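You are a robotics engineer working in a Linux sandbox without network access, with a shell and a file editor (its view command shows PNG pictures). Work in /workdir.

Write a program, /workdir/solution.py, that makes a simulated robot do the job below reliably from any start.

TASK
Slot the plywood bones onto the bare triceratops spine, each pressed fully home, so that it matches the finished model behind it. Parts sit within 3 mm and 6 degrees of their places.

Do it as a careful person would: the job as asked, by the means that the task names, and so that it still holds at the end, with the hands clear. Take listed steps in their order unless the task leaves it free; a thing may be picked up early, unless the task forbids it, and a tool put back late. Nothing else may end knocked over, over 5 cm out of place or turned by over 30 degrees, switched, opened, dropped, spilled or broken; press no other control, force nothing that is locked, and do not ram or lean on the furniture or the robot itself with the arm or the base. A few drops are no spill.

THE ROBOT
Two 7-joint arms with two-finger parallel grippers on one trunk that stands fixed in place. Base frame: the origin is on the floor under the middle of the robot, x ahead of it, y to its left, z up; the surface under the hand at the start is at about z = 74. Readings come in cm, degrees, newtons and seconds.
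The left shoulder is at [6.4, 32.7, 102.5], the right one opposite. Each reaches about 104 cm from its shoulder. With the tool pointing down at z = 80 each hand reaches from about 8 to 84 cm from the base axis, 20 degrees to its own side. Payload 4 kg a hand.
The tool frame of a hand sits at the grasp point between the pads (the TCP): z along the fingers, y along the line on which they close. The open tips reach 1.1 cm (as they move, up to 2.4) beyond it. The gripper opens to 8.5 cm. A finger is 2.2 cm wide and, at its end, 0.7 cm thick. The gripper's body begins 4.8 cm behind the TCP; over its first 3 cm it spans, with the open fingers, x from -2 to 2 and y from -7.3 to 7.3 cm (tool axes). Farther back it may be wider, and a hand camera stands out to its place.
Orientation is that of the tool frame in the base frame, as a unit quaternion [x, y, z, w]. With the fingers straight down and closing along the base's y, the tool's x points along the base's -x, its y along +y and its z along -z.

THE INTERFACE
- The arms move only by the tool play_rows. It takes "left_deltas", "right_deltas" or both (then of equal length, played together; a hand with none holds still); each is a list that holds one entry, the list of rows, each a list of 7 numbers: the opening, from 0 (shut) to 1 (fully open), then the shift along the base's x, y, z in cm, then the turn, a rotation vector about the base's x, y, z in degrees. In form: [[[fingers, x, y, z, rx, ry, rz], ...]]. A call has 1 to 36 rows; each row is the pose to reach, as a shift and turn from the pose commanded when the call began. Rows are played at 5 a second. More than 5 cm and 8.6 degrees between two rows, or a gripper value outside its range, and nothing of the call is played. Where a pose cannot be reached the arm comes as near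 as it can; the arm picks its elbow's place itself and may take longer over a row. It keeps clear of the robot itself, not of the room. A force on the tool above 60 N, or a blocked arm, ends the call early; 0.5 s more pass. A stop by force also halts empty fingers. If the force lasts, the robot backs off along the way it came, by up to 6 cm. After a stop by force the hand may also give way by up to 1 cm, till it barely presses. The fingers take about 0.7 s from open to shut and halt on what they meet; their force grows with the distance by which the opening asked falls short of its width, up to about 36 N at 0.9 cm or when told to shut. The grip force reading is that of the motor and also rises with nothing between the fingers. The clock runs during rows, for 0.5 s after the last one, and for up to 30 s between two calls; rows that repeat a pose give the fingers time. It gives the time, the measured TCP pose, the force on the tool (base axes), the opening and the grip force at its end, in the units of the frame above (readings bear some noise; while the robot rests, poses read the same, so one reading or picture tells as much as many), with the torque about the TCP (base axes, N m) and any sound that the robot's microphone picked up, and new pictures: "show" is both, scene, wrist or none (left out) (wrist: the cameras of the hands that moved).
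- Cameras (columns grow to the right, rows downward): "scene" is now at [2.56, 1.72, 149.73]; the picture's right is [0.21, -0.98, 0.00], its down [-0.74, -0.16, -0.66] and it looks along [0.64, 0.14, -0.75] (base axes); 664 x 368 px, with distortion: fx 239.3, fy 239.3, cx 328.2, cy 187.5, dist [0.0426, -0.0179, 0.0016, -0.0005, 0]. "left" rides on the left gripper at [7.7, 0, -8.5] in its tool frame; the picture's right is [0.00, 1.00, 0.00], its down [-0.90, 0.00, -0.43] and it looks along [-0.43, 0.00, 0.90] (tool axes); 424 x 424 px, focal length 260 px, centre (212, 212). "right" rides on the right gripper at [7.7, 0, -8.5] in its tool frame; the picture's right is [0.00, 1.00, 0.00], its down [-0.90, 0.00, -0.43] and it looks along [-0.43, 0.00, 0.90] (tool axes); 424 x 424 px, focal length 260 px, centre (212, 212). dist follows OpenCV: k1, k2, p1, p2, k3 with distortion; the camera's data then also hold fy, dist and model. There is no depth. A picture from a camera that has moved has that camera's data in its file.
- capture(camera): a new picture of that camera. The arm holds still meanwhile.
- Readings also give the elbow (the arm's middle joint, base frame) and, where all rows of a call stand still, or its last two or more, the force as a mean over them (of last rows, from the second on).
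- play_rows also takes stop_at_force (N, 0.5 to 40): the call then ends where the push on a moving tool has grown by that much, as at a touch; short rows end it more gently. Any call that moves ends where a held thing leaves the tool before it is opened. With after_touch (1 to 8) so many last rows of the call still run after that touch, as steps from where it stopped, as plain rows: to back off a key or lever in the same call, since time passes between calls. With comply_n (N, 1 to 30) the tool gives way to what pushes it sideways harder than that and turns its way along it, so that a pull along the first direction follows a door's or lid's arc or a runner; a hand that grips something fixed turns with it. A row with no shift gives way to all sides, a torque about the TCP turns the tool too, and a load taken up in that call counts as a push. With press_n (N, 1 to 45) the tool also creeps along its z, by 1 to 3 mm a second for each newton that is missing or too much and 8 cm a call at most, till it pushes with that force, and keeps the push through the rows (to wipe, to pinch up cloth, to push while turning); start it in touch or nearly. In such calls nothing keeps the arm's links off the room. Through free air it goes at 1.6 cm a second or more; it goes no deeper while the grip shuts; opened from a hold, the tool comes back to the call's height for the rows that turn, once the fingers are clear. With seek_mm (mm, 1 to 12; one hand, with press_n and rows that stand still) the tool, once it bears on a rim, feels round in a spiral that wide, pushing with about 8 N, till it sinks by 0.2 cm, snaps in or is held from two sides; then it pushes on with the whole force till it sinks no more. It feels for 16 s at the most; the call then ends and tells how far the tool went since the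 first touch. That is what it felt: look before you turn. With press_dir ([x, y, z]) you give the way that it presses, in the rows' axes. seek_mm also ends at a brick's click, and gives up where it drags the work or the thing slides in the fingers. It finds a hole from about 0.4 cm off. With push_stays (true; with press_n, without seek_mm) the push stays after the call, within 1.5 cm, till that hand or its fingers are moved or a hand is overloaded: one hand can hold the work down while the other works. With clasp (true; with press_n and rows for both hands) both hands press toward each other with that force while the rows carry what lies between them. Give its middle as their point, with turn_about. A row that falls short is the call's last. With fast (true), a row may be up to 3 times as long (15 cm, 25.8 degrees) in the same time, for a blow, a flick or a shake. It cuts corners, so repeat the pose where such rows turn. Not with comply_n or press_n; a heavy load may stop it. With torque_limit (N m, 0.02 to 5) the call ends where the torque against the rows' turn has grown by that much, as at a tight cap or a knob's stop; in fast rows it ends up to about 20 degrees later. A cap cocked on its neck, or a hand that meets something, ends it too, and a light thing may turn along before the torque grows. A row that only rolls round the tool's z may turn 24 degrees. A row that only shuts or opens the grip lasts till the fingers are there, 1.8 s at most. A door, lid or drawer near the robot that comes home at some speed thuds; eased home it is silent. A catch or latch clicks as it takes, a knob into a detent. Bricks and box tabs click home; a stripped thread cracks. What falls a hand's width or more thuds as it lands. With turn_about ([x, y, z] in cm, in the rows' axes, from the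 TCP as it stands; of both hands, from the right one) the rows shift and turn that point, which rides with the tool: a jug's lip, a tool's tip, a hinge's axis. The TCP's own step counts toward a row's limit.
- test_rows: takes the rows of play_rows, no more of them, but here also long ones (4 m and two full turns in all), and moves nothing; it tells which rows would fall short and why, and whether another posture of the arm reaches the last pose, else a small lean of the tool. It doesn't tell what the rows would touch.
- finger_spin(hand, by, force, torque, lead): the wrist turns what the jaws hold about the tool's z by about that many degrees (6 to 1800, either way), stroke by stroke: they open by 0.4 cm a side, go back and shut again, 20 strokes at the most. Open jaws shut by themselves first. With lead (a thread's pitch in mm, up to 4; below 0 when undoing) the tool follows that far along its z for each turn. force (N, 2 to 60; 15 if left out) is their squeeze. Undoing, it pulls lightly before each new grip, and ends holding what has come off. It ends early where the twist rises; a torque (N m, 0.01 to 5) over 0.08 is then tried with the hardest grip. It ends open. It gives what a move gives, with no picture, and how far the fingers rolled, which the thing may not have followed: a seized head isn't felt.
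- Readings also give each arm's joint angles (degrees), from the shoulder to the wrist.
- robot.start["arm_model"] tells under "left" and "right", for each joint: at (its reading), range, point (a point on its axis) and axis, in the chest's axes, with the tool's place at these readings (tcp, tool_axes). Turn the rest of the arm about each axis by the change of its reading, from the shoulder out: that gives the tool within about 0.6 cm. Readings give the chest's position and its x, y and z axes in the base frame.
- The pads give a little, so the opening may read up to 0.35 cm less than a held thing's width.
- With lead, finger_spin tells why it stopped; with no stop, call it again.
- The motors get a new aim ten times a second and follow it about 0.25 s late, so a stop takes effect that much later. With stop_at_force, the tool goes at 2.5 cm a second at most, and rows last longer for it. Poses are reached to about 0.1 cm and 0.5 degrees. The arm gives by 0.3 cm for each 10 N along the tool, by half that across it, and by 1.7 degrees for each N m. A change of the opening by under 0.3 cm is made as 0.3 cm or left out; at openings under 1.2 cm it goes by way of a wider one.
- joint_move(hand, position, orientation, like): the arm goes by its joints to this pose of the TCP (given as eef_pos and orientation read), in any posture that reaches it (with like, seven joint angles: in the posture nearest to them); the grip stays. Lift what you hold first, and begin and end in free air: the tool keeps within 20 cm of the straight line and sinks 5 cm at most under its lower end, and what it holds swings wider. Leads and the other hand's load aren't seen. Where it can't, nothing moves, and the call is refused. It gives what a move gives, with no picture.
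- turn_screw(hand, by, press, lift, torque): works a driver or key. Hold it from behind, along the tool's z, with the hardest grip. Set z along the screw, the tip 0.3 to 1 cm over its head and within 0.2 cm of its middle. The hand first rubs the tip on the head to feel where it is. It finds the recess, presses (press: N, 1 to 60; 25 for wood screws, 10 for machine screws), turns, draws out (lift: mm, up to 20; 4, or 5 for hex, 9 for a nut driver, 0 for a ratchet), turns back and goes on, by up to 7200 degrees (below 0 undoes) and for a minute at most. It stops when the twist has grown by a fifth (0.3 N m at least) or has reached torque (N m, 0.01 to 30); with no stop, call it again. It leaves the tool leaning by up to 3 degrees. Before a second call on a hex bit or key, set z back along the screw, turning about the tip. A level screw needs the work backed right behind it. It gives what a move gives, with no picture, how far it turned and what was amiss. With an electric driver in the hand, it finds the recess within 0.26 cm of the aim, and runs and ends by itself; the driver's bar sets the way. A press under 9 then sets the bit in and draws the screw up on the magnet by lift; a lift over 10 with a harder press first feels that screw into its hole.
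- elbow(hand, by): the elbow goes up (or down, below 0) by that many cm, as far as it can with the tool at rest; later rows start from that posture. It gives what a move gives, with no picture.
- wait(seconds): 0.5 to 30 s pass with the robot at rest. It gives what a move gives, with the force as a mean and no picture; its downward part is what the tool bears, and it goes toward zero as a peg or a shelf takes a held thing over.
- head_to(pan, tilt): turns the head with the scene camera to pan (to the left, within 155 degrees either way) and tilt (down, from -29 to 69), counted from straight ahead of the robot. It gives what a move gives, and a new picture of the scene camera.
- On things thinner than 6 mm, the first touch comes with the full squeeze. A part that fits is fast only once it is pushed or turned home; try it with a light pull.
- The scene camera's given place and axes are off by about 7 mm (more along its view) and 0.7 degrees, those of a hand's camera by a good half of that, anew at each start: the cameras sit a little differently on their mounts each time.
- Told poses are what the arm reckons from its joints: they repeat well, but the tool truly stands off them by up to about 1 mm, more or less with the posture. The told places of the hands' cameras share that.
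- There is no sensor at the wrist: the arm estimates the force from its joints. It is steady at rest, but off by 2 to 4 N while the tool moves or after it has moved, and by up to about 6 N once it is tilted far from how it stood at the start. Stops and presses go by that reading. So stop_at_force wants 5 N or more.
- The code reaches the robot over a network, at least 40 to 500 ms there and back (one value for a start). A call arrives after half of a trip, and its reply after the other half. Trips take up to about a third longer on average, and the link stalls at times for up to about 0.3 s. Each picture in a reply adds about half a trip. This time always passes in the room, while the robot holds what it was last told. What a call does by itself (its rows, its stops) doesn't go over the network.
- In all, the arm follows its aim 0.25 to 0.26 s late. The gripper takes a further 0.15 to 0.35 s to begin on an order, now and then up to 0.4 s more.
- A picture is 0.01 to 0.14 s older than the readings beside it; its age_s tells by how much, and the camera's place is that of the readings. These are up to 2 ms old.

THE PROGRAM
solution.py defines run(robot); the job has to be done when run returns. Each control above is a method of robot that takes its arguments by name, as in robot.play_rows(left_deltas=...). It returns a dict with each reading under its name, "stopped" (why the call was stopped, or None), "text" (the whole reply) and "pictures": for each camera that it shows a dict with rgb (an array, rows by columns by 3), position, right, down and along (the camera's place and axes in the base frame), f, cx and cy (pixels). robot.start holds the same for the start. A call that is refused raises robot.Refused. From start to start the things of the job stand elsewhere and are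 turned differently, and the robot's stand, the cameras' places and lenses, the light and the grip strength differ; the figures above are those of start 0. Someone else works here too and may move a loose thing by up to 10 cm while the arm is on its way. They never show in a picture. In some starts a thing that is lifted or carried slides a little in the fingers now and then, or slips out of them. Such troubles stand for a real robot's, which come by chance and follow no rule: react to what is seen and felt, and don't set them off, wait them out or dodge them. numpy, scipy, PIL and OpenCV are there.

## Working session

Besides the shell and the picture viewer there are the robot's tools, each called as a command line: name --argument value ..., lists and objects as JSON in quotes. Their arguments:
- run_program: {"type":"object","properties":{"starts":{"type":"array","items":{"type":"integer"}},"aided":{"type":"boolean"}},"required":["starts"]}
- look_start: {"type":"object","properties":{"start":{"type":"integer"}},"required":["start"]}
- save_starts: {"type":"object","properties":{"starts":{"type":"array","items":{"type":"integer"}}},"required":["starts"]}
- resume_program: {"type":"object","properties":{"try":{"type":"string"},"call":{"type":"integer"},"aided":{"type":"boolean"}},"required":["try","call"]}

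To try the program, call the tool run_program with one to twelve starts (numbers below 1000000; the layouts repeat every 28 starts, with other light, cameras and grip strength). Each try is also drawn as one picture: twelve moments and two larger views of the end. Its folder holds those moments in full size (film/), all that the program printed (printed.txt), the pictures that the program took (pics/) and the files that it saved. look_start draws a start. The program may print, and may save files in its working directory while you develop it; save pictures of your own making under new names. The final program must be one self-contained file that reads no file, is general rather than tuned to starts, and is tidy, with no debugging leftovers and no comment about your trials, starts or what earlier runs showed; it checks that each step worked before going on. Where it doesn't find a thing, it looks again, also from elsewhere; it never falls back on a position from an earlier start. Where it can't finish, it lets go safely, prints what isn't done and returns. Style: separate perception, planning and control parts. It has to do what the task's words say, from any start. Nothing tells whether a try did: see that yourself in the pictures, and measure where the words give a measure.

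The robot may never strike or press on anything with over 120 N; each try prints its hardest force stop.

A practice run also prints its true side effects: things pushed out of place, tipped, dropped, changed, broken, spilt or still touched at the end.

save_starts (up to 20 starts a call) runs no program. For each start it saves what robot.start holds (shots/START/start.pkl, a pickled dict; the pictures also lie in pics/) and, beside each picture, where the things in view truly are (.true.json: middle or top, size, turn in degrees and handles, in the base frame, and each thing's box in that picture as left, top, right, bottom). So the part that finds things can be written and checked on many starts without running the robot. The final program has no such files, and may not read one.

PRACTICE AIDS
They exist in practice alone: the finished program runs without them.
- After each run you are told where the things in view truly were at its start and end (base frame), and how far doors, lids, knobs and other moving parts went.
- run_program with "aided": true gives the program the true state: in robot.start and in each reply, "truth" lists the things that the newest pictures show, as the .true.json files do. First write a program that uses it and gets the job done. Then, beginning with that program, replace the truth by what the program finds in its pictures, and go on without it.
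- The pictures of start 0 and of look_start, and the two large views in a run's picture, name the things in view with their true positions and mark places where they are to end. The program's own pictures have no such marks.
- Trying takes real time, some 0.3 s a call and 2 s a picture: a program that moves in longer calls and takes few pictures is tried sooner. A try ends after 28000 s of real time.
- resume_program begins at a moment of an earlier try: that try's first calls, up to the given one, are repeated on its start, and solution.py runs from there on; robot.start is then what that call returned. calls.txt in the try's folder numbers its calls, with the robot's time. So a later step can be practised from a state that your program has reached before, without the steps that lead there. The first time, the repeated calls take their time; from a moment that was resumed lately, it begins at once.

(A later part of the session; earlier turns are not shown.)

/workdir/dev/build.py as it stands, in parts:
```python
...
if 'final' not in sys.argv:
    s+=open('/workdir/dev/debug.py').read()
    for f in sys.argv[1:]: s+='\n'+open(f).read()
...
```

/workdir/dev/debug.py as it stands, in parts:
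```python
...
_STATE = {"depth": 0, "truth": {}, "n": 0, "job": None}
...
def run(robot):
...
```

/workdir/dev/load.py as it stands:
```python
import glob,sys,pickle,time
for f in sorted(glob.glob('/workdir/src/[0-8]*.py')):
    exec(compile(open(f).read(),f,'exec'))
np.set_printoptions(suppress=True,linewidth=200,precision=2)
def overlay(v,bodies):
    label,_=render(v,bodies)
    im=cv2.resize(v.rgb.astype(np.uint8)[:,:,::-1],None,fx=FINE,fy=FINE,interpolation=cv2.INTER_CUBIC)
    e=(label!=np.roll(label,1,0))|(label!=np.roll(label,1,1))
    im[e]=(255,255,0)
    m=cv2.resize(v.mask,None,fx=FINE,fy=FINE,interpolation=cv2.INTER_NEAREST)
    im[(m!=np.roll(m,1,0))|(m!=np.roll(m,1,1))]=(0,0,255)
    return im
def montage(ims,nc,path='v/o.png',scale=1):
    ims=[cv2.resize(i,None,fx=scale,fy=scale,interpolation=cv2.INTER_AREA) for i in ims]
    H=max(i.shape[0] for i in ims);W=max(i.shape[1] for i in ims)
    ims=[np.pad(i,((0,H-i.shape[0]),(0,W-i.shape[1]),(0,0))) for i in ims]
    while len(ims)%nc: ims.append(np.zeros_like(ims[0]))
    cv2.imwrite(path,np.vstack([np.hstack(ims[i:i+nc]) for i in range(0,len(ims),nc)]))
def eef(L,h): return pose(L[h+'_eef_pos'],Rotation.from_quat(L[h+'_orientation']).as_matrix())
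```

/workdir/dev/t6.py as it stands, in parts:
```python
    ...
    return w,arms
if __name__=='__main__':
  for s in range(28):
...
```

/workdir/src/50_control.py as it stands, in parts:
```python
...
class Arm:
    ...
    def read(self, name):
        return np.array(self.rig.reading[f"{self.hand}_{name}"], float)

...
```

```bash
cd /workdir && cut -c1-190 runs/008_start12/printed.txt | head -260
```

```text
> straighten  left
  #1 t8 l 0r [ 35.34  52.08 104.99] F [ 1.7 -1.   0.6] gap 8.52 [-31, 6, 2, 99, 0, 75, 0] 
> straighten  right
  #2 t17 r 0r [ 35.33 -52.03 105.  ] F [ 0.8 -0.7  0.4] gap 8.52 [-29, 6, 5, 99, -1, 75, 1] 
> overview 
  #3 head_to {'pan': 0, 'tilt': 50}
  > survey  
    bone holder [47. 39. 74.] -65.0 ERR [-0.7  1.2] 3.0
    leg holder [ 61. -28.  74.] -75.0
    spine [50.41  3.41 74.  ] -135.0 ERR [-0.79  1.21] 0.0
    finished model [89.24  6.52 83.  ] -115.0
> prepare  left
  > visit  left bone holder 
    #4 t22 l 10r [47.03 44.22 95.64] F [0.7 0.8 0.2] gap 8.52 [-11, 21, 6, 98, -2, 61, -73] 
    #5 capture {'camera': 'left'}
    > locate  bone holder  
      fit [0.72] slack [-0.02 -0.01 -0.04 -0.01  0.15  0.05]
      bone holder [47.42 38.39 74.  ] -67.8 ERR [-0.28  0.59] 0.2
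      = True cpu 0.7
  > visit  left bone holder 
    #6 t29 l 20r [48.57 34.76 95.58] F [ 0.6  0.9 -0.2] gap 8.52 [-24, 24, -30, 97, 14, 62, 43] 
    #7 t31 l 5r [48.8  33.31 95.59] F [ 0.2 -0.2  0.5] gap 8.52 [-25, 26, -36, 97, 16, 63, 60] 
    #8 capture {'camera': 'left'}
    > locate  bone holder  
      fit [0.69] slack [ 0.02  0.07 -0.05 -0.02 -0.01 -0.01]
      bone holder [48.18 37.51 74.  ] -67.8 ERR [ 0.48 -0.29] 0.2
      = True cpu 0.7
  > visit  left spine 
    #9 t36 l 11r [52.6  -1.52 99.59] F [ 0.4 -0.1 -0.3] gap 8.52 [24, 42, -28, 58, 19, 84, 12] 
    #10 capture {'camera': 'left'}
    > locate  spine  
      fit [0.21 0.77] slack [-0.    0.04 -0.12 -0.04  0.09  0.04]
      spine [51.68  2.09 74.  ] -135.1 ERR [ 0.48 -0.11] -0.1
      = True cpu 1.3
  > visit  left spine 
    #11 t43 l 21r [46.91 11.52 96.33] F [1.3 0.5 1.5] gap 8.52 [15, 15, -3, 110, -21, 40, -94] 
    #12 t45 l 5r [46.31 12.82 95.92] F [ 2.1 -1.4  0.8] gap 8.52 [14, 14, -2, 113, -27, 38, -101] 
    #13 capture {'camera': 'left'}
    > locate  spine  
      fit [0.7] slack [ 0.04  0.16 -0.1   0.04  0.26  0.28]
      spine [50.95  2.55 74.  ] -135.4 ERR [-0.25  0.35] -0.4
      = True cpu 0.7
  > calibrate   
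    fit [0.69] slack [ 0.01  0.02  0.01 -0.02  0.02  0.  ] [ 0.    0.02  0.   -0.04  0.   -0.  ] [-0.   -0.01 -0.02  0.02 -0.01 -0.  ] [-0.01 -0.02  0.    0.04 -0.    0.01]
    mount [ 0.31  0.4   0.15 -0.07  0.08  0.24]
    bone holder [47.72 37.86 73.99] -68.0 ERR [0.02 0.06] 0.0
    spine [51.21  2.24 74.02] -135.3 ERR [0.01 0.04] -0.3
    = True cpu 2.6
  = None cpu 8.3
> prepare  right
  > visit  right leg holder 
    #14 t54 r 17r [ 62.41 -22.99  95.55] F [-1.5  0.3  0. ] gap 8.52 [-2, 42, -25, 65, 17, 76, 53] 
    #15 capture {'camera': 'right'}
    > locate  leg holder  
      fit [0.68] slack [-0.06  0.   -0.09 -0.26 -0.1  -0.06]
      leg holder [ 62.13 -29.23  74.  ] -77.4 ERR [-0.17  0.57] 0.6
      = True cpu 0.6
  > visit  right leg holder 
    #16 t61 r 23r [ 63.48 -34.34  95.58] F [-0.3  0.7 -0.5] gap 8.52 [4, 40, 11, 65, -7, 75, -68] 
    #17 capture {'camera': 'right'}
    > locate  leg holder  
      fit [0.68] slack [ 0.01  0.12 -0.16 -0.09  0.02  0.01]
      leg holder [ 62.6  -30.02  74.  ] -77.4 ERR [ 0.3  -0.22] 0.6
      = True cpu 0.5
  > visit  right spine 
    #18 t66 r 15r [55.89  3.16 99.7 ] F [ 0.8 -0.4  0.5] gap 8.52 [32, 46, -11, 46, 8, 88, -25] 
    #19 capture {'camera': 'right'}
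    > locate  spine  
      fit [0.75] slack [ 0.01  0.15 -0.29  0.04 -0.08 -0.04]
      spine [51.41  2.59 73.99] -135.1 ERR [0.21 0.39] -0.1
      = True cpu 0.6
  > visit  right spine 
    #20 t71 l 13r [ 35.28  52.04 104.93] F [0.9 0.  1.5] gap 8.52 [-20, 6, 15, 99, -2, 75, 2] 
    #21 t76 r 22r [40.28  8.34 95.92] F [ 1.  -0.5  1.5] gap 8.52 [47, 39, -31, 78, 44, 78, 64] 
    #22 capture {'camera': 'right'}
    > locate  spine  
      fit [0.67] slack [ 0.02  0.22 -0.16 -0.09  0.13  0.13]
      spine [50.81  2.29 73.99] -135.2 ERR [-0.39  0.09] -0.2
      = True cpu 0.6
  > calibrate   
    fit [0.66] slack [ 0.01  0.01  0.01 -0.02  0.   -0.  ] [-0.    0.01  0.   -0.02  0.    0.  ] [ 0.    0.   -0.02  0.01 -0.    0.  ] [-0.   -0.02  0.01  0.03 -0.    0.  ]
    mount [ 0.22  0.41 -0.03 -0.12 -0.04  0.06]
    leg holder [ 62.33 -29.71  73.99] -77.5
    spine [51.07  2.24 74.  ] -135.2 ERR [-0.13  0.04] -0.2
    = True cpu 2.2
  = None cpu 6.7
> read_model 
  > visit  right finished model  
    #23 t83 r 11r [ 72.81   8.48 100.29] F [ 0.3 -1.7  2. ] gap 8.52 [32, 50, -24, 57, 61, 55, 79] 
    #24 capture {'camera': 'right'}
    > locate  finished model  
      fit [0.06 0.54 0.21 0.21 0.53 0.09 0.09] slack [ 0.   -0.   -0.    0.01  0.01  0.02]
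      finished model [90.64  4.15 83.  ] -115.4 ERR [-0.06 -0.05] -0.4
      = True cpu 8.6
    =  cpu 8.8
  > rib_evidence  
    {'sml': 542, 'slm': 639, 'msl': 569, 'mls': 728, 'lsm': 551, 'lms': 613}
  =  cpu 9.7
> assemble  hip bone [-7.   0.   9.5]
  > approach  hip bone [-7.   0.   9.5]
    > choose  hip bone [-7.   0.   9.5]
    #25 t97 l 17r [53.24 35.77 93.94] F [0.8 0.5 0.4] gap 8.52 [-11, 28, -11, 90, 6, 62, 66] 
    #26 capture {'camera': 'left'}
    > locate  bone holder  
      fit [0.68] slack [ 0.  0. -0.  0. -0. -0.]
      bone holder [47.74 37.83 74.  ] -68.1 ERR [0.04 0.03] -0.1
      = True cpu 0.6
  > pick  left hip bone [0.  0.  6.1]
    #27 t100 l 3r [53.24 35.75 93.95] F [ 0.7  0.  -0.2] gap 1.95 [-11, 28, -11, 90, 6, 62, 66] 
    #28 t101 l 3r [53.24 35.74 93.95] F [ 0.7  0.  -0.2] gap 1.95 [-11, 28, -11, 90, 6, 62, 66] 
    #29 t108 l 19r [53.26 35.74 80.67] F [ 1.4 -0.9  0.2] gap 1.95 [-10, 40, -9, 99, 9, 42, 64] 
    #30 t110 l 3r [53.26 35.73 80.69] F [ 1.4 -0.8  0.3] gap 0.6 [-10, 40, -9, 99, 9, 42, 64] 
    #31 t111 l 4r [53.26 35.69 82.24] F [ 0.5 -0.2  0.4] gap 0.6 [-10, 38, -10, 98, 8, 44, 64] 
    tilt 0 tool in piece [0.   0.   6.05] pad 2.4
  > hover  left hip bone
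    #32 t116 r 21r [ 42.77 -39.97 104.14] F [ 0.1 -0.6 -0.1] gap 8.52 [-19, 4, -7, 104, -2, 63, 17] 
    #33 t119 r 8r [ 35.37 -52.11 104.94] F [-0.4  0.  -0.8] gap 8.52 [-29, 6, 5, 99, 0, 75, 1] 
    #34 t124 l 23r [55.6   6.69 97.51] F [0.7 1.2 0. ] gap 0.6 [23, 38, -9, 66, 5, 77, 14] 
    > watch  left hip bone
      #35 t129 r 19r [53.18 -5.5  97.04] F [-1.6  1.9 -0.7] gap 8.52 [3, 32, -6, 94, -50, 58, -114] 
    > measure  left hip bone
      #36 capture {'camera': 'left'}
      #37 capture {'camera': 'right'}
      > gauge  hip bone  
        fit [0.59 0.57 0.08 0.57 0.06 0.08] slack [ 0.02 -0.   -0.02  0.03 -0.07  0.03]
        spine [51.15  2.19 73.99] -135.3 ERR [-0.05 -0.01] -0.3
        grip [-0.11 -0.02  0.   -0.   -0.23 -0.01] mounted
        piece off seat [-0.2  -0.03  8.   -0.32 -0.23 -0.03]
        = True cpu 7.4
      = None cpu 7.4
    #38 t139 l 3r [55.78  6.59 97.53] F [-1.1  0.4  0.8] gap 0.6 [24, 38, -9, 65, 6, 78, 14] 
    #39 t142 l 9r [55.8   6.55 92.25] F [1.  1.  0.7] gap 0.6 [23, 41, -8, 70, 6, 70, 13] 
    = None cpu 7.7
  > insert  left hip bone
    > measure  left hip bone
      #40 capture {'camera': 'left'}
      #41 capture {'camera': 'right'}
      > gauge  hip bone  
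        fit [0.52 0.51 0.51 0.52 0.06 0.07] slack [ 0.03 -0.    0.01  0.03 -0.03  0.03]
        spine [51.15  2.24 73.98] -135.3 ERR [-0.05  0.04] -0.3
        grip [-0.1  -0.02  0.01 -0.03 -0.38 -0.04] mounted
        piece off seat [ 0.08 -0.01  2.77 -0.01  0.   -0.08]
        = True cpu 7.5
      = None cpu 7.6
    #42 t152 l 3r [55.7   6.68 92.3 ] F [ 0.9  0.2 -0.6] gap 0.6 [23, 41, -8, 71, 6, 69, 13] 
    #43 t154 l 6r [55.79  6.65 89.61] F [ 0.3 -0.4  3.6] gap 0.6 [23, 42, -8, 73, 6, 66, 13] 
    > press left 
      #44 t156 l 3r [55.8   6.64 89.6 ] F [-1.2  0.6  9.3] gap 0.6 [23, 42, -8, 73, 6, 66, 13] 
      #45 t157 l 3r [55.79  6.65 89.6 ] F [-1.2  1.4 13.4] gap 0.6 [23, 42, -8, 73, 6, 65, 13] 
      #46 t159 l 3r [55.78  6.65 89.59] F [-2.5  2.2 18. ] gap 0.6 [24, 42, -8, 73, 6, 65, 13] 
      #47 t160 l 3r [55.77  6.68 89.47] F [-4.6  4.3 22.6] gap 0.6 [23, 42, -8, 74, 6, 64, 13]  heard: snap
      = True cpu 0.0
    #48 t161 l 2r [55.76  6.69 89.46] F [-0.1  0.3  1.5] gap 0.6 [23, 42, -8, 74, 6, 64, 13] 
    = True cpu 7.6
  > release  left hip bone
    #49 t163 l 3r [55.76  6.68 89.46] F [0.1 0.1 0.7] gap 1.47 [23, 42, -8, 74, 6, 64, 13] 
    #50 t165 l 6r [55.73  6.71 92.27] F [ 0.  -0.2 -0.5] gap 1.47 [23, 40, -8, 72, 6, 68, 13] 
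    #51 t170 r 19r [ 35.37 -52.09 104.98] F [ 0.8  1.  -0.8] gap 8.52 [-30, 6, 4, 99, 0, 74, 1] 
    #52 t171 l 3r [55.77  6.68 93.91] F [ 0.8 -0.9 -0.1] gap 1.47 [23, 40, -9, 70, 6, 71, 13] 
  > is_home  right hip bone
    #53 capture {'camera': 'right'}
    > gauge_seated  hip bone 
      fit [0. 0.] slack [0. 0. 0. 0. 0. 0.]
      seated [0. 0. 0. 0. 0. 0.]
      = False cpu 0.3
    = False cpu 0.4
  TROUBLE the hip bone is not home
Not done: the hip bone is not home
> assemble  shoulder bone [4.2 0.  9. ]
  > approach  shoulder bone [4.2 0.  9. ]
    > choose  shoulder bone [4.2 0.  9. ]
    #54 t175 l 10r [49.12 34.12 93.95] F [ 0.6 -1.6  0.4] gap 8.52 [-11, 24, -14, 98, 6, 59, 64] 
    #55 capture {'camera': 'left'}
    > locate  bone holder  
      fit [0.7] slack [-0.  0. -0.  0. -0. -0.]
      bone holder [47.73 37.8  74.  ] -68.0 ERR [0.13 0.  ] 0.0
      = True cpu 0.6
  > pick  left shoulder bone [0.  0.  6.1]
    #56 t178 l 3r [49.14 34.   93.95] F [ 0.3 -1.   0.3] gap 1.95 [-11, 24, -14, 98, 6, 59, 63] 
    #57 t180 l 3r [49.13 34.01 93.94] F [ 0.4 -1.   0.3] gap 1.95 [-11, 24, -14, 98, 6, 59, 63] 
    #58 t186 l 19r [49.12 34.05 80.73] F [ 0.  -0.1  1.5] gap 1.95 [-9, 36, -11, 108, 11, 37, 60] 
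    #59 t188 l 3r [49.13 34.05 80.74] F [ 0.  -0.2  1.6] gap 0.6 [-9, 36, -11, 108, 11, 37, 60] 
    #60 t190 l 4r [49.14 34.04 82.21] F [-0.9  0.6  0. ] gap 0.6 [-9, 34, -11, 107, 10, 40, 60] 
    tilt 0 tool in piece [0.   0.   6.05] pad 2.4
  > hover  left shoulder bone
    #61 t196 l 25r [47.66 -1.19 97.5 ] F [ 0.2 -0.1  0.2] gap 0.6 [32, 35, -12, 72, 7, 74, 1] 
    > watch  left shoulder bone
      #62 t200 r 18r [ 45.28 -13.34  96.54] F [-1.5  0.5 -0.1] gap 8.52 [-7, 24, -5, 111, -51, 60, -100] 
    > measure  left shoulder bone
      #63 capture {'camera': 'left'}
      #64 capture {'camera': 'right'}
      > gauge  shoulder bone  
        fit [0.66] slack [ 0.03  0.02  0.01  0.02 -0.05  0.  ]
        spine [51.21  2.24 74.01] -135.3 ERR [0.01 0.04] -0.3
        grip [-0.05 -0.01  0.   -0.03 -0.23  0.04] mounted [ 0. -0.  0.]
        piece off seat [-0.13 -0.06  8.5  -0.02 -0.31  0.14]
        = True cpu 1.4
    #65 t204 l 3r [47.77 -1.17 97.52] F [0.3 1.1 0.2] gap 0.6 [32, 35, -12, 72, 7, 74, 1] 
    #66 t208 l 10r [47.77 -1.21 91.79] F [1.8 0.  1.1] gap 0.6 [32, 38, -12, 77, 8, 65, 0] 
  > insert  left shoulder bone
    > measure  left shoulder bone
      #67 capture {'camera': 'left'}
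      #68 capture {'camera': 'right'}
      > gauge  shoulder bone  
        fit [0.62] slack [ 0.05  0.04 -0.01 -0.01 -0.04 -0.  ]
        spine [51.21  2.25 74.06] -135.3 ERR [0.01 0.05] -0.3
        grip [-0.05 -0.01  0.03 -0.05 -0.28  0.04] mounted [-0. -0. -0.]
        piece off seat [-0.01 -0.05  2.78 -0.04 -0.35  0.17]
        = True cpu 1.5
    #69 t211 l 3r [47.77 -1.22 91.8 ] F [ 1.5 -0.4  1.1] gap 0.6 [33, 38, -12, 77, 8, 66, 0] 
    #70 t214 l 6r [47.8  -1.22 89.15] F [0.4 0.7 3.7] gap 0.6 [33, 40, -11, 79, 8, 62, -1] 
    > press left 
      #71 t215 l 3r [47.81 -1.23 89.14] F [-0.5  1.6  8.7] gap 0.6 [33, 40, -11, 79, 9, 62, -1] 
      #72 t217 l 3r [47.79 -1.2  89.01] F [-1.4  3.2 13.5] gap 0.6 [33, 40, -11, 79, 8, 62, 0]  heard: snap
      = True cpu 0.0
    #73 t218 l 1r [47.79 -1.2  89.01] F [1.4 0.4 2.1] gap 0.6 [33, 40, -11, 79, 8, 62, 0] 
    = True cpu 1.5
  > release  left shoulder bone
    #74 t220 l 3r [47.79 -1.2  89.  ] F [1.3 0.5 1.4] gap 1.47 [33, 40, -11, 79, 8, 62, 0] 
    #75 t222 l 6r [47.8  -1.18 91.83] F [ 1.1 -0.2  0.1] gap 1.47 [33, 38, -12, 77, 8, 66, 0] 
    #76 t226 r 18r [ 35.37 -52.12 104.99] F [-0.8 -0.5 -1.1] gap 8.52 [-30, 6, 3, 99, 0, 74, 0] 
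    #77 t227 l 3r [47.82 -1.21 93.94] F [ 0.9  1.1 -0.3] gap 1.47 [33, 37, -12, 75, 8, 69, 0] 
  > is_home  right shoulder bone
    #78 capture {'camera': 'right'}
    > gauge_seated  shoulder bone 
      fit [0. 0.] slack [0. 0. 0. 0. 0. 0.]
      seated [0. 0. 0. 0. 0. 0.]
      = False cpu 0.4
    = False cpu 0.4
  TROUBLE the shoulder bone is not home
Not done: the shoulder bone is not home
> assemble  hind leg [-7.9  3.5  2.9]
  > approach  hind leg [-7.9  3.5  2.9]
    > choose  hind leg [-7.9  3.5  2.9]
    #79 t234 r 21r [ 63.62 -24.27  95.15] F [ 0.1 -0.2 -0.6] gap 8.52 [-5, 45, -29, 62, 21, 78, 81] 
    #80 capture {'camera': 'right'}
    > locate  leg holder  
      fit [0.7] slack [ 0. -0.  0. -0.  0.  0.]
      leg holder [ 62.3 -29.7  74. ] -77.5 ERR [-0.   0.1] 0.5
      = True cpu 0.5
  > pick  right hind leg [-1.1  0.   8.5]
    #81 t237 r 3r [ 63.62 -24.26  93.98] F [ 1.  -0.5 -0.3] gap 2.01 [-5, 45, -29, 64, 21, 76, 81] 
    #82 t238 r 3r [ 63.62 -24.25  93.98] F [ 0.9 -0.5 -0.3] gap 2.01 [-5, 45, -29, 64, 21, 76, 81] 
    #83 t244 r 16r [ 63.63 -24.27  83.22] F [-0.4 -0.6  1.5] gap 2.01 [-5, 52, -27, 72, 24, 62, 78] 
    #84 t246 r 3r [ 63.64 -24.27  83.24] F [-0.4 -0.6  1.6] gap 0.6 [-5, 52, -27, 72, 24, 62, 78] 
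    #85 t247 r 4r [ 63.61 -24.27  84.72] F [0.  0.7 0.1] gap 0.6 [-5, 50, -27, 72, 23, 63, 79] 
    tilt 0 tool in piece [-1.06  0.    8.48] pad 7.1
  > hover  right hind leg
    #86 t251 l 16r [ 35.28  52.06 104.94] F [0.8 0.5 0.2] gap 1.47 [-15, 6, 21, 100, -2, 75, 3] 
    #87 t257 r 23r [ 60.08   6.01 100.05] F [-1.1  0.6  0.8] gap 0.6 [34, 60, -14, 18, 13, 103, 7] 
    > watch  right hind leg
      #88 t262 l 22r [49.92 13.63 96.14] F [ 2.  -0.8 -0.5] gap 8.52 [7, 18, 8, 122, -75, 41, -105] 
    > measure  right hind leg
      #89 capture {'camera': 'right'}
      #90 capture {'camera': 'left'}
      > gauge  hind leg  
        fit [0.66] slack [ 0.   -0.1  -0.04  0.05  0.04 -0.01]
        spine [51.1   2.27 74.  ] -135.4 ERR [-0.1   0.07] -0.4
        grip [ 0.08 -0.02 -0.03  0.03 -0.27  0.02] mounted [-0.2  0.1 -0. ] [-0.1  0.   0. ]
        piece off seat [-0.56  0.07 14.63  0.29 -0.13  0.29]
```

View /workdir/runs/008_start12/film.png

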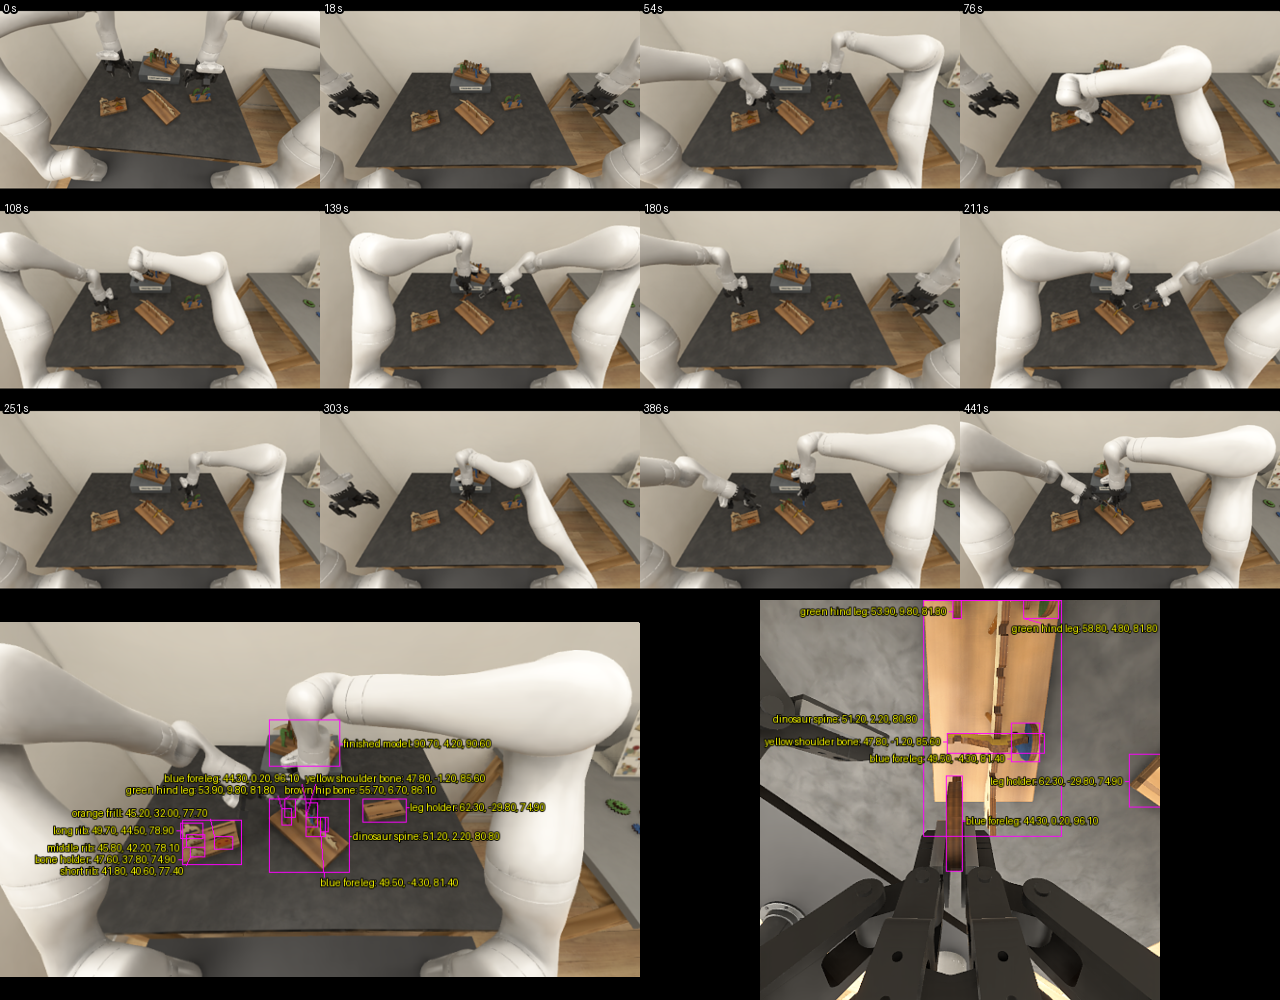

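```bash
cd /workdir && cut -c1-170 runs/008_start12/printed.txt | sed -n 260,470p | grep -v "capture\|> \(measure\|gauge\|choose\|locate\)\|= .* cpu"; ls -la --time-style=full-iso runs/008_start12 runs/008_start12/pics | head -30; nproc
```

```text
        piece off seat [-0.56  0.07 14.63  0.29 -0.13  0.29]
    #91 t267 r 5r [ 59.99   6.1  100.16] F [-0.7 -0.1  1.2] gap 0.6 [34, 60, -14, 18, 13, 103, 7] 
    #92 t273 r 17r [59.98  6.09 88.23] F [ 0.5 -1.5  1.8] gap 0.6 [31, 59, -17, 42, 15, 81, 3] 
  > insert  right hind leg
        fit [0.46 0.46 0.16 0.17 0.1  0.32] slack [-0.04 -0.15 -0.1   0.07  0.05 -0.04]
        spine [51.    2.24 74.  ] -135.3 ERR [-0.2   0.04] -0.3
        grip [ 0.13 -0.02 -0.08  0.05  0.12  0.03] mounted [-0.2 -0.  -0.2] [-0.1  0.   0. ]
        piece off seat [-0.57 -0.02  2.77  0.2   0.25  0.  ]
    #95 t285 r 3r [59.56  5.65 88.22] F [ 0.5 -0.6 -0.8] gap 0.6 [30, 58, -17, 44, 14, 80, 2] 
    #96 t287 r 6r [59.54  5.64 85.53] F [0.7 1.2 2.4] gap 0.6 [30, 59, -16, 46, 15, 76, 2] 
    > press right 
      #97 t289 r 3r [59.55  5.66 85.52] F [0.2 0.7 6.7] gap 0.6 [30, 60, -16, 46, 15, 76, 2] 
      #98 t290 r 3r [59.56  5.67 85.51] F [-1.6 -0.8 12. ] gap 0.6 [30, 60, -16, 46, 15, 76, 2] 
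      #99 t291 r 3r [59.56  5.67 85.48] F [-2.7 -1.8 15.7] gap 0.6 [30, 60, -16, 46, 15, 76, 2] 
      #100 t293 r 3r [59.56  5.65 85.36] F [-4.6 -3.7 18.8] gap 0.6 [30, 59, -16, 47, 15, 76, 2]  heard: snap
    #101 t294 r 2r [59.56  5.64 85.37] F [-0.3  0.   1. ] gap 0.6 [30, 59, -16, 47, 15, 75, 2] 
  > release  right hind leg
    #102 t296 r 3r [59.56  5.64 85.37] F [ 0.4  0.4 -0.6] gap 1.47 [30, 59, -16, 47, 15, 75, 2] 
    #103 t298 r 6r [59.56  5.58 88.17] F [ 0.8 -0.4 -0.2] gap 1.47 [30, 58, -16, 45, 14, 79, 2] 
    #104 t303 l 22r [ 35.34  51.97 104.91] F [ 1.1  0.1 -0.7] gap 8.52 [-16, 6, 20, 100, -2, 74, 2] 
    #105 t305 r 4r [59.58  5.69 93.99] F [ 0.4 -0.9 -0.2] gap 1.47 [31, 56, -16, 37, 14, 88, 4] 
  > is_home  left hind leg
      fit [0. 0.] slack [0. 0. 0. 0. 0. 0.]
      seated [0. 0. 0. 0. 0. 0.]
  TROUBLE the hind leg is not home
Not done: the hind leg is not home
> assemble  hind leg [-7.9 -3.5  2.9]
  > approach  hind leg [-7.9 -3.5  2.9]
    #107 t309 r 12r [ 65.32 -31.85  95.18] F [-0.2  0.3  1.3] gap 8.49 [-12, 46, -31, 60, 23, 79, 88] 
      fit [0.76] slack [ 0. -0.  0. -0. -0. -0.]
      leg holder [ 62.27 -29.7   74.  ] -77.3 ERR [-0.03  0.1 ] -0.3
  > pick  right hind leg [-1.4  0.   8.5]
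    #109 t312 r 3r [ 65.29 -31.77  93.96] F [-0.2 -0.1  1.2] gap 1.95 [-13, 47, -31, 61, 23, 78, 88] 
    #110 t313 r 3r [ 65.29 -31.76  93.97] F [-0.3  0.   1.3] gap 1.95 [-13, 47, -31, 61, 23, 78, 88] 
    #111 t319 r 16r [ 65.29 -31.78  83.21] F [-0.5  1.3  0.3] gap 1.95 [-13, 53, -29, 70, 26, 63, 85] 
    #112 t321 r 3r [ 65.29 -31.78  83.23] F [-0.6  1.3  0.3] gap 0.6 [-13, 53, -29, 70, 26, 64, 85] 
    #113 t323 r 4r [ 65.28 -31.76  84.66] F [-0.3 -0.5 -1.6] gap 0.6 [-13, 52, -29, 69, 25, 65, 86] 
    tilt 0 tool in piece [-1.36  0.    8.48] pad 6.1
  > hover  right hind leg
    #114 t329 r 29r [ 55.17  11.26 100.05] F [ 1.4 -0.6 -0.4] gap 0.6 [39, 58, -17, 21, 15, 101, 0] 
    > watch  right hind leg
      #115 t333 l 15r [ 45.24  22.75 100.05] F [ 3.4 -1.   1.2] gap 8.52 [0, 7, 11, 119, -45, 51, -82] 
        fit [0.61] slack [-0.04 -0.05 -0.01  0.06 -0.   -0.  ]
        spine [51.12  2.25 73.99] -135.3 ERR [-0.08  0.05] -0.3
        grip [ 0.12 -0.01 -0.01  0.02 -0.64  0.02] mounted [-0.2  0.  -0.1] [-0.   0.  -0.1]
        piece off seat [-0.47 -0.09 14.71  0.12 -0.63  0.1 ]
    #118 t337 r 5r [ 55.28  11.24 100.07] F [ 0.5  0.1 -0.8] gap 0.6 [39, 57, -17, 24, 15, 100, -1] 
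    #119 t344 r 17r [55.25 11.23 88.16] F [-0.1  0.5  0.5] gap 0.6 [36, 58, -17, 44, 15, 79, -4] 
  > insert  right hind leg
        fit [0.61] slack [-0.06 -0.05 -0.02  0.05 -0.02 -0.04]
        spine [51.09  2.19 73.98] -135.2 ERR [-0.11 -0.01] -0.2
        grip [ 0.11 -0.01  0.02  0.03 -0.44  0.03] mounted [-0.1  0.1  0. ] [-0.1  0.1 -0. ]
        piece off seat [-0.64 -0.04  2.78  0.14  0.08 -0.09]
    #122 t348 r 3r [54.8  10.75 88.14] F [-0.6  0.4 -0.4] gap 0.6 [36, 57, -17, 47, 15, 77, -4] 
    #123 t350 r 6r [54.84 10.8  85.52] F [-0.3  1.1  2.7] gap 0.6 [36, 58, -17, 49, 15, 74, -4] 
    > press right 
      #124 t351 r 3r [54.86 10.82 85.51] F [-1.1 -0.6  7. ] gap 0.6 [36, 58, -17, 49, 15, 74, -4] 
      #125 t353 r 3r [54.87 10.82 85.5 ] F [-1.9 -0.4 10.8] gap 0.6 [36, 58, -17, 49, 15, 74, -4] 
      #126 t354 r 3r [54.85 10.83 85.45] F [-3.4 -2.1 15.9] gap 0.6 [36, 58, -17, 49, 15, 74, -4] 
      #127 t356 r 3r [54.83 10.81 85.3 ] F [-4.9 -3.7 19.3] gap 0.6 [36, 58, -17, 50, 15, 73, -4]  heard: snap
    #128 t357 r 2r [54.82 10.81 85.31] F [ 0.4 -0.2  0.7] gap 0.6 [36, 58, -17, 50, 15, 73, -4] 
  > release  right hind leg
    #129 t359 r 3r [54.84 10.8  85.28] F [ 0.8 -0.1 -0.7] gap 1.47 [36, 58, -17, 50, 15, 73, -4] 
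    #130 t361 r 6r [54.81 10.85 88.13] F [0.6 0.4 0. ] gap 1.47 [36, 57, -17, 48, 14, 77, -4] 
    #131 t362 r 4r [54.84 10.78 93.96] F [ 0.4 -0.7 -0.6] gap 1.47 [37, 55, -17, 41, 14, 85, -3] 
  > is_home  left hind leg
      fit [0.57 0.55] slack [-0.   -0.03  0.02  0.04  0.01  0.03]
      seated [-0.    0.   -0.04  0.01 -0.09  0.01]
> assemble  foreleg [5.1 3.5 2.9]
  > approach  foreleg [5.1 3.5 2.9]
    #133 t368 r 12r [ 59.2  -27.41  94.74] F [-0.7 -0.1  0.1] gap 8.52 [-12, 39, -34, 75, 22, 72, 81] 
      fit [0.72] slack [-0. -0.  0.  0. -0. -0.]
      leg holder [ 62.29 -29.64  74.01] -77.2 ERR [-0.01  0.16] -0.2
  > pick  right foreleg [1. 0. 8.]
    #135 t371 r 3r [ 59.13 -27.37  94.  ] F [ 0.7 -1.3  0.6] gap 2.04 [-12, 40, -33, 76, 22, 71, 81] 
    #136 t372 r 3r [ 59.13 -27.37  93.99] F [ 0.7 -1.2  0.6] gap 2.04 [-12, 40, -33, 76, 22, 71, 81] 
    #137 t378 r 17r [ 59.16 -27.39  82.7 ] F [-0.4  0.8  0.4] gap 2.04 [-11, 48, -31, 84, 27, 56, 76] 
    #138 t380 r 3r [ 59.17 -27.4   82.72] F [-0.3  0.8  0.4] gap 0.6 [-11, 48, -31, 84, 27, 56, 76] 
    #139 t382 r 4r [ 59.18 -27.38  84.22] F [-0.7 -1.1 -1.8] gap 0.6 [-12, 46, -31, 83, 26, 58, 77] 
    tilt 0 tool in piece [1.01 0.   8.01] pad 4.1
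  > hover  right foreleg
    #140 t386 r 19r [48.42 -5.47 99.54] F [ 1.  -1.1  0.2] gap 0.6 [20, 31, -22, 77, 11, 74, 3] 
    > watch  right foreleg
      #141 t389 l 7r [47.76  8.54 95.57] F [ 2.1 -1.7  0.8] gap 8.52 [9, 27, 7, 107, -58, 60, -101] 
        fit [0.63] slack [-0.03 -0.11 -0.04  0.04  0.03 -0.05]
        spine [51.14  2.32 74.  ] -135.3 ERR [-0.06  0.12] -0.3
        grip [ 0.04 -0.    0.    0.06  0.16  0.02] mounted [-0.1  0.  -0.1] [-0.1 -0.   0.1]
        piece off seat [ 0.72  0.08 14.65 -0.05  0.54 -0.04]
    #144 t393 r 3r [48.45 -5.39 99.55] F [ 0.8 -0.5  0. ] gap 0.6 [20, 31, -22, 76, 12, 75, 3] 
    #145 t399 r 17r [48.43 -5.37 87.67] F [ 1.  -0.1  0.7] gap 0.6 [20, 38, -21, 87, 16, 58, -1] 
  > insert  right foreleg
        fit [0.64] slack [-0.07 -0.09 -0.06  0.03  0.03 -0.06]
        spine [51.11  2.33 74.05] -135.3 ERR [-0.09  0.13] -0.3
        grip [ 0.05 -0.   -0.02  0.08  0.18  0.01] mounted [-0.1  0.  -0.1] [0.  0.1 0.1]
        piece off seat [ 0.6  -0.01  2.71  0.05 -0.3  -0.1 ]
    #148 t403 r 3r [48.87 -4.94 87.76] F [ 0.5  0.2 -0.3] gap 0.6 [20, 39, -21, 86, 16, 58, -1] 
    #149 t405 r 6r [48.82 -4.95 85.01] F [-1.5  0.   2.8] gap 0.6 [21, 41, -20, 88, 16, 54, -2] 
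    > press right 
      #150 t406 r 3r [48.81 -4.95 84.99] F [-3.3 -1.5  8.5] gap 0.6 [21, 41, -20, 88, 16, 54, -2] 
      #151 t408 r 3r [48.81 -4.96 84.98] F [-4.9 -2.7 13.8] gap 0.6 [21, 41, -20, 88, 16, 54, -2] 
      #152 t409 r 3r [48.85 -4.97 84.86] F [-4.5 -3.  18.5] gap 0.6 [21, 41, -20, 89, 16, 53, -2]  heard: snap
    #153 t411 r 2r [48.85 -4.97 84.88] F [-1.   0.9  2. ] gap 0.6 [21, 41, -20, 88, 16, 53, -2] 
  > release  right foreleg
    #154 t412 r 3r [48.85 -4.97 84.89] F [-1.1  0.6  0.6] gap 1.47 [21, 41, -20, 89, 16, 53, -2] 
    #155 t414 r 6r [48.9  -4.96 87.66] F [ 1.   0.5 -0.6] gap 1.47 [20, 39, -21, 87, 15, 57, -1] 
    #156 t416 r 4r [48.85 -4.98 93.99] F [-1.1 -0.4 -0.1] gap 1.47 [20, 34, -22, 81, 13, 66, 1] 
  > is_home  left foreleg
      fit [0.56 0.08] slack [ 0.   -0.    0.    0.02  0.02  0.01]
      seated [-0.    0.   -0.07  0.05 -0.01  0.01]
> assemble  foreleg [ 5.1 -3.5  2.9]
  > approach  foreleg [ 5.1 -3.5  2.9]
    #158 t422 r 11r [ 60.96 -35.17  94.75] F [ 0.2  0.3 -0.1] gap 8.52 [-20, 42, -35, 71, 24, 74, 89] 
      fit [0.75] slack [ 0.  0. -0. -0. -0. -0.]
      leg holder [ 62.27 -29.69  74.  ] -77.1 ERR [-0.03  0.11] -0.1
  > pick  right foreleg [1. 0. 8.]
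    #160 t424 r 3r [ 60.97 -35.21  93.98] F [1.1 0.1 0.8] gap 2.01 [-20, 42, -35, 72, 24, 73, 88] 
    #161 t425 r 3r [ 60.97 -35.2   94.  ] F [1.2 0.1 0.8] gap 2.01 [-20, 42, -35, 72, 24, 73, 88] 
    #162 t431 r 17r [ 60.96 -35.18  82.72] F [0.7 0.6 0.7] gap 1.95 [-19, 49, -32, 81, 28, 58, 85] 
    #163 t433 r 3r [ 60.97 -35.18  82.74] F [0.7 0.6 0.7] gap 0.6 [-19, 49, -32, 81, 28, 58, 85] 
    #164 t435 r 4r [ 60.97 -35.15  84.23] F [0.7 0.4 1.1] gap 0.6 [-20, 48, -32, 80, 27, 60, 85] 
    tilt 0 tool in piece [1.01 0.   8.01] pad 4.1
  > hover  right foreleg
    #165 t441 r 27r [43.55 -0.45 99.54] F [ 1.1 -0.1 -0.3] gap 0.6 [25, 30, -25, 79, 13, 74, -6] 
    > watch  right foreleg
      TROUBLE no view of the place
    TROUBLE no view of the place
  TROUBLE no view of the place
Not done: no view of the place
CPU 73 calls 165 t 441.0
runs/008_start12:
total 25576
drwxr-xr-x 4 agent agent     4096 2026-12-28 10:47:31.431947061 +0000 .
drwxr-xr-x 8 agent agent     4096 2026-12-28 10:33:37.899907213 +0000 ..
-rw-r--r-- 1 agent agent     3414 1970-01-01 00:00:00.000000000 +0000 calls.txt
drwxr-xr-x 2 agent agent     4096 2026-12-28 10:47:31.407947060 +0000 film
-rw-r--r-- 1 agent agent  1256539 1970-01-01 00:00:00.000000000 +0000 film.png
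-rw-r--r-- 1 agent agent 24800382 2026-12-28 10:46:49.863945074 +0000 log.pkl
drwxr-xr-x 2 agent agent     4096 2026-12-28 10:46:18.643119759 +0000 pics
-rw-r--r-- 1 agent agent    24833 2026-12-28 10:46:49.847945073 +0000 printed.txt
-rw-r--r-- 1 agent agent    74313 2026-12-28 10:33:37.904206051 +0000 solution.py

runs/008_start12/pics:
total 10576
drwxr-xr-x 2 agent agent   4096 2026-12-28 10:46:18.643119759 +0000 .
drwxr-xr-x 4 agent agent   4096 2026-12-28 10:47:31.431947061 +0000 ..
-rw-r--r-- 1 agent agent    190 1970-01-01 00:00:00.000000000 +0000 000_left.json
-rw-r--r-- 1 agent agent 244712 1970-01-01 00:00:00.000000000 +0000 000_left.png
-rw-r--r-- 1 agent agent    194 1970-01-01 00:00:00.000000000 +0000 000_right.json
-rw-r--r-- 1 agent agent 230808 1970-01-01 00:00:00.000000000 +0000 000_right.png
-rw-r--r-- 1 agent agent    273 1970-01-01 00:00:00.000000000 +0000 000_scene.json
-rw-r--r-- 1 agent agent 387294 1970-01-01 00:00:00.000000000 +0000 000_scene.png
-rw-r--r-- 1 agent agent    270 1970-01-01 00:00:00.000000000 +0000 005_scene.json
-rw-r--r-- 1 agent agent 383821 1970-01-01 00:00:00.000000000 +0000 005_scene.png
-rw-r--r-- 1 agent agent    192 1970-01-01 00:00:00.000000000 +0000 007_left.json
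-rw-r--r-- 1 agent agent 233921 1970-01-01 00:00:00.000000000 +0000 007_left.png
-rw-r--r-- 1 agent agent    199 1970-01-01 00:00:00.000000000 +0000 011_left.json
-rw-r--r-- 1 agent agent 226167 1970-01-01 00:00:00.000000000 +0000 011_left.png
-rw-r--r-- 1 agent agent    199 1970-01-01 00:00:00.000000000 +0000 014_left.json
-rw-r--r-- 1 agent agent 233386 1970-01-01 00:00:00.000000000 +0000 014_left.png
2
```

```bash
cd /workdir && python3 - <<'E'
import os,glob
fs=sorted(glob.glob('runs/008_start12/pics/*.png'))
t0=None
for f in fs:
    m=os.stat(f).st_mtime
    if t0 is None and m>1e9: t0=m
    print(os.path.basename(f), round(m-t0,1) if m>1e9 else None, end=' | ')
E
cat > dev/replay.py <<'E'
"""python3 dev/replay.py RUN [pictures-from-call [to-call]]: runs the present source on a recorded try."""
import sys,pickle,glob
exec(open('/workdir/dev/load.py').read())
exec(compile(open('/workdir/dev/debug.py').read(),'debug','exec'))
class Done(BaseException): pass
class Fake:
    class Refused(Exception): pass
    def __init__(s,path):
        s.start,s.log=pickle.load(open(path+'/log.pkl','rb')); s.i=0
    def __getattr__(s,name):
        def f(**k):
            if s.i>=len(s.log) or s.i>=STOP: raise Done()
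            n,kk,r=s.log[s.i]; s.i+=1
            if n!=name or set(k)!=set(kk): print('DIVERGED at',s.i,n,name,set(k),set(kk)); raise Done()
            if isinstance(r,str): raise s.Refused(r)
            return r
        return f
path=glob.glob(f'/workdir/runs/{sys.argv[1]}*')[0]
FROM=int(sys.argv[2]) if len(sys.argv)>2 else 10**9; STOP=int(sys.argv[3]) if len(sys.argv)>3 else 10**9
IMS=[]
def hook(scenes,ratings):
    if _STATE['n']>=FROM:
        for v,b in scenes:
            im=overlay(v,b); cv2.putText(im,f"#{_STATE['n']} {max(ratings):.2f}",(10,50),0,1.6,(0,0,255),3); IMS.append(im)
_STATE['hook']=hook; _STATE['replay']=True
if __name__=='__main__':
    try: run(Fake(path))
    except Done: pass
    if IMS: montage(IMS[:12],2 if len(IMS)<5 else 3,scale=.7 if len(IMS)<5 else .5)
E
time python3 dev/replay.py 008 93 94 | tail -8
```

```text
000_left.png None | 000_right.png None | 000_scene.png None | 005_scene.png None | 007_left.png None | 011_left.png None | 014_left.png None | 018_left.png None | 021_right.png None | 024_right.png None | 027_right.png None | 031_right.png None | 034_right.png None | 037_left.png None | 050_left.png None | 051_right.png None | 055_left.png None | 056_right.png None | 071_right.png None | 073_left.png None | 084_left.png None | 085_right.png None | 088_left.png None | 089_right.png None | 101_right.png None | 103_right.png None | 114_right.png None | 115_left.png None | 119_right.png None | 120_left.png None | 134_left.png None | 136_right.png None | 145_right.png None | 146_left.png None | 150_right.png None | 151_left.png None | 163_left.png None | 165_right.png None | 174_right.png None | 175_left.png None | 178_right.png None | 179_left.png None | 190_left.png None | 192_right.png None |       > gauge  hind leg  
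        fit [0.46 0.46 0.16 0.17 0.1  0.32] slack [-0.04 -0.15 -0.1   0.07  0.05 -0.04]
        spine [51.    2.24 74.  ] -135.3 ERR [-0.2   0.04] -0.3
        grip [ 0.13 -0.02 -0.08  0.05  0.12  0.03] mounted [-0.2 -0.  -0.2] [-0.1  0.   0. ]
        piece off seat [-0.57 -0.02  2.77  0.2   0.25  0.  ]
        = True cpu 13.7
      = None cpu 13.7
CPU 61 calls 94 t 272.9
real	0m53.228s
user	0m59.988s
sys	0m1.620s
```

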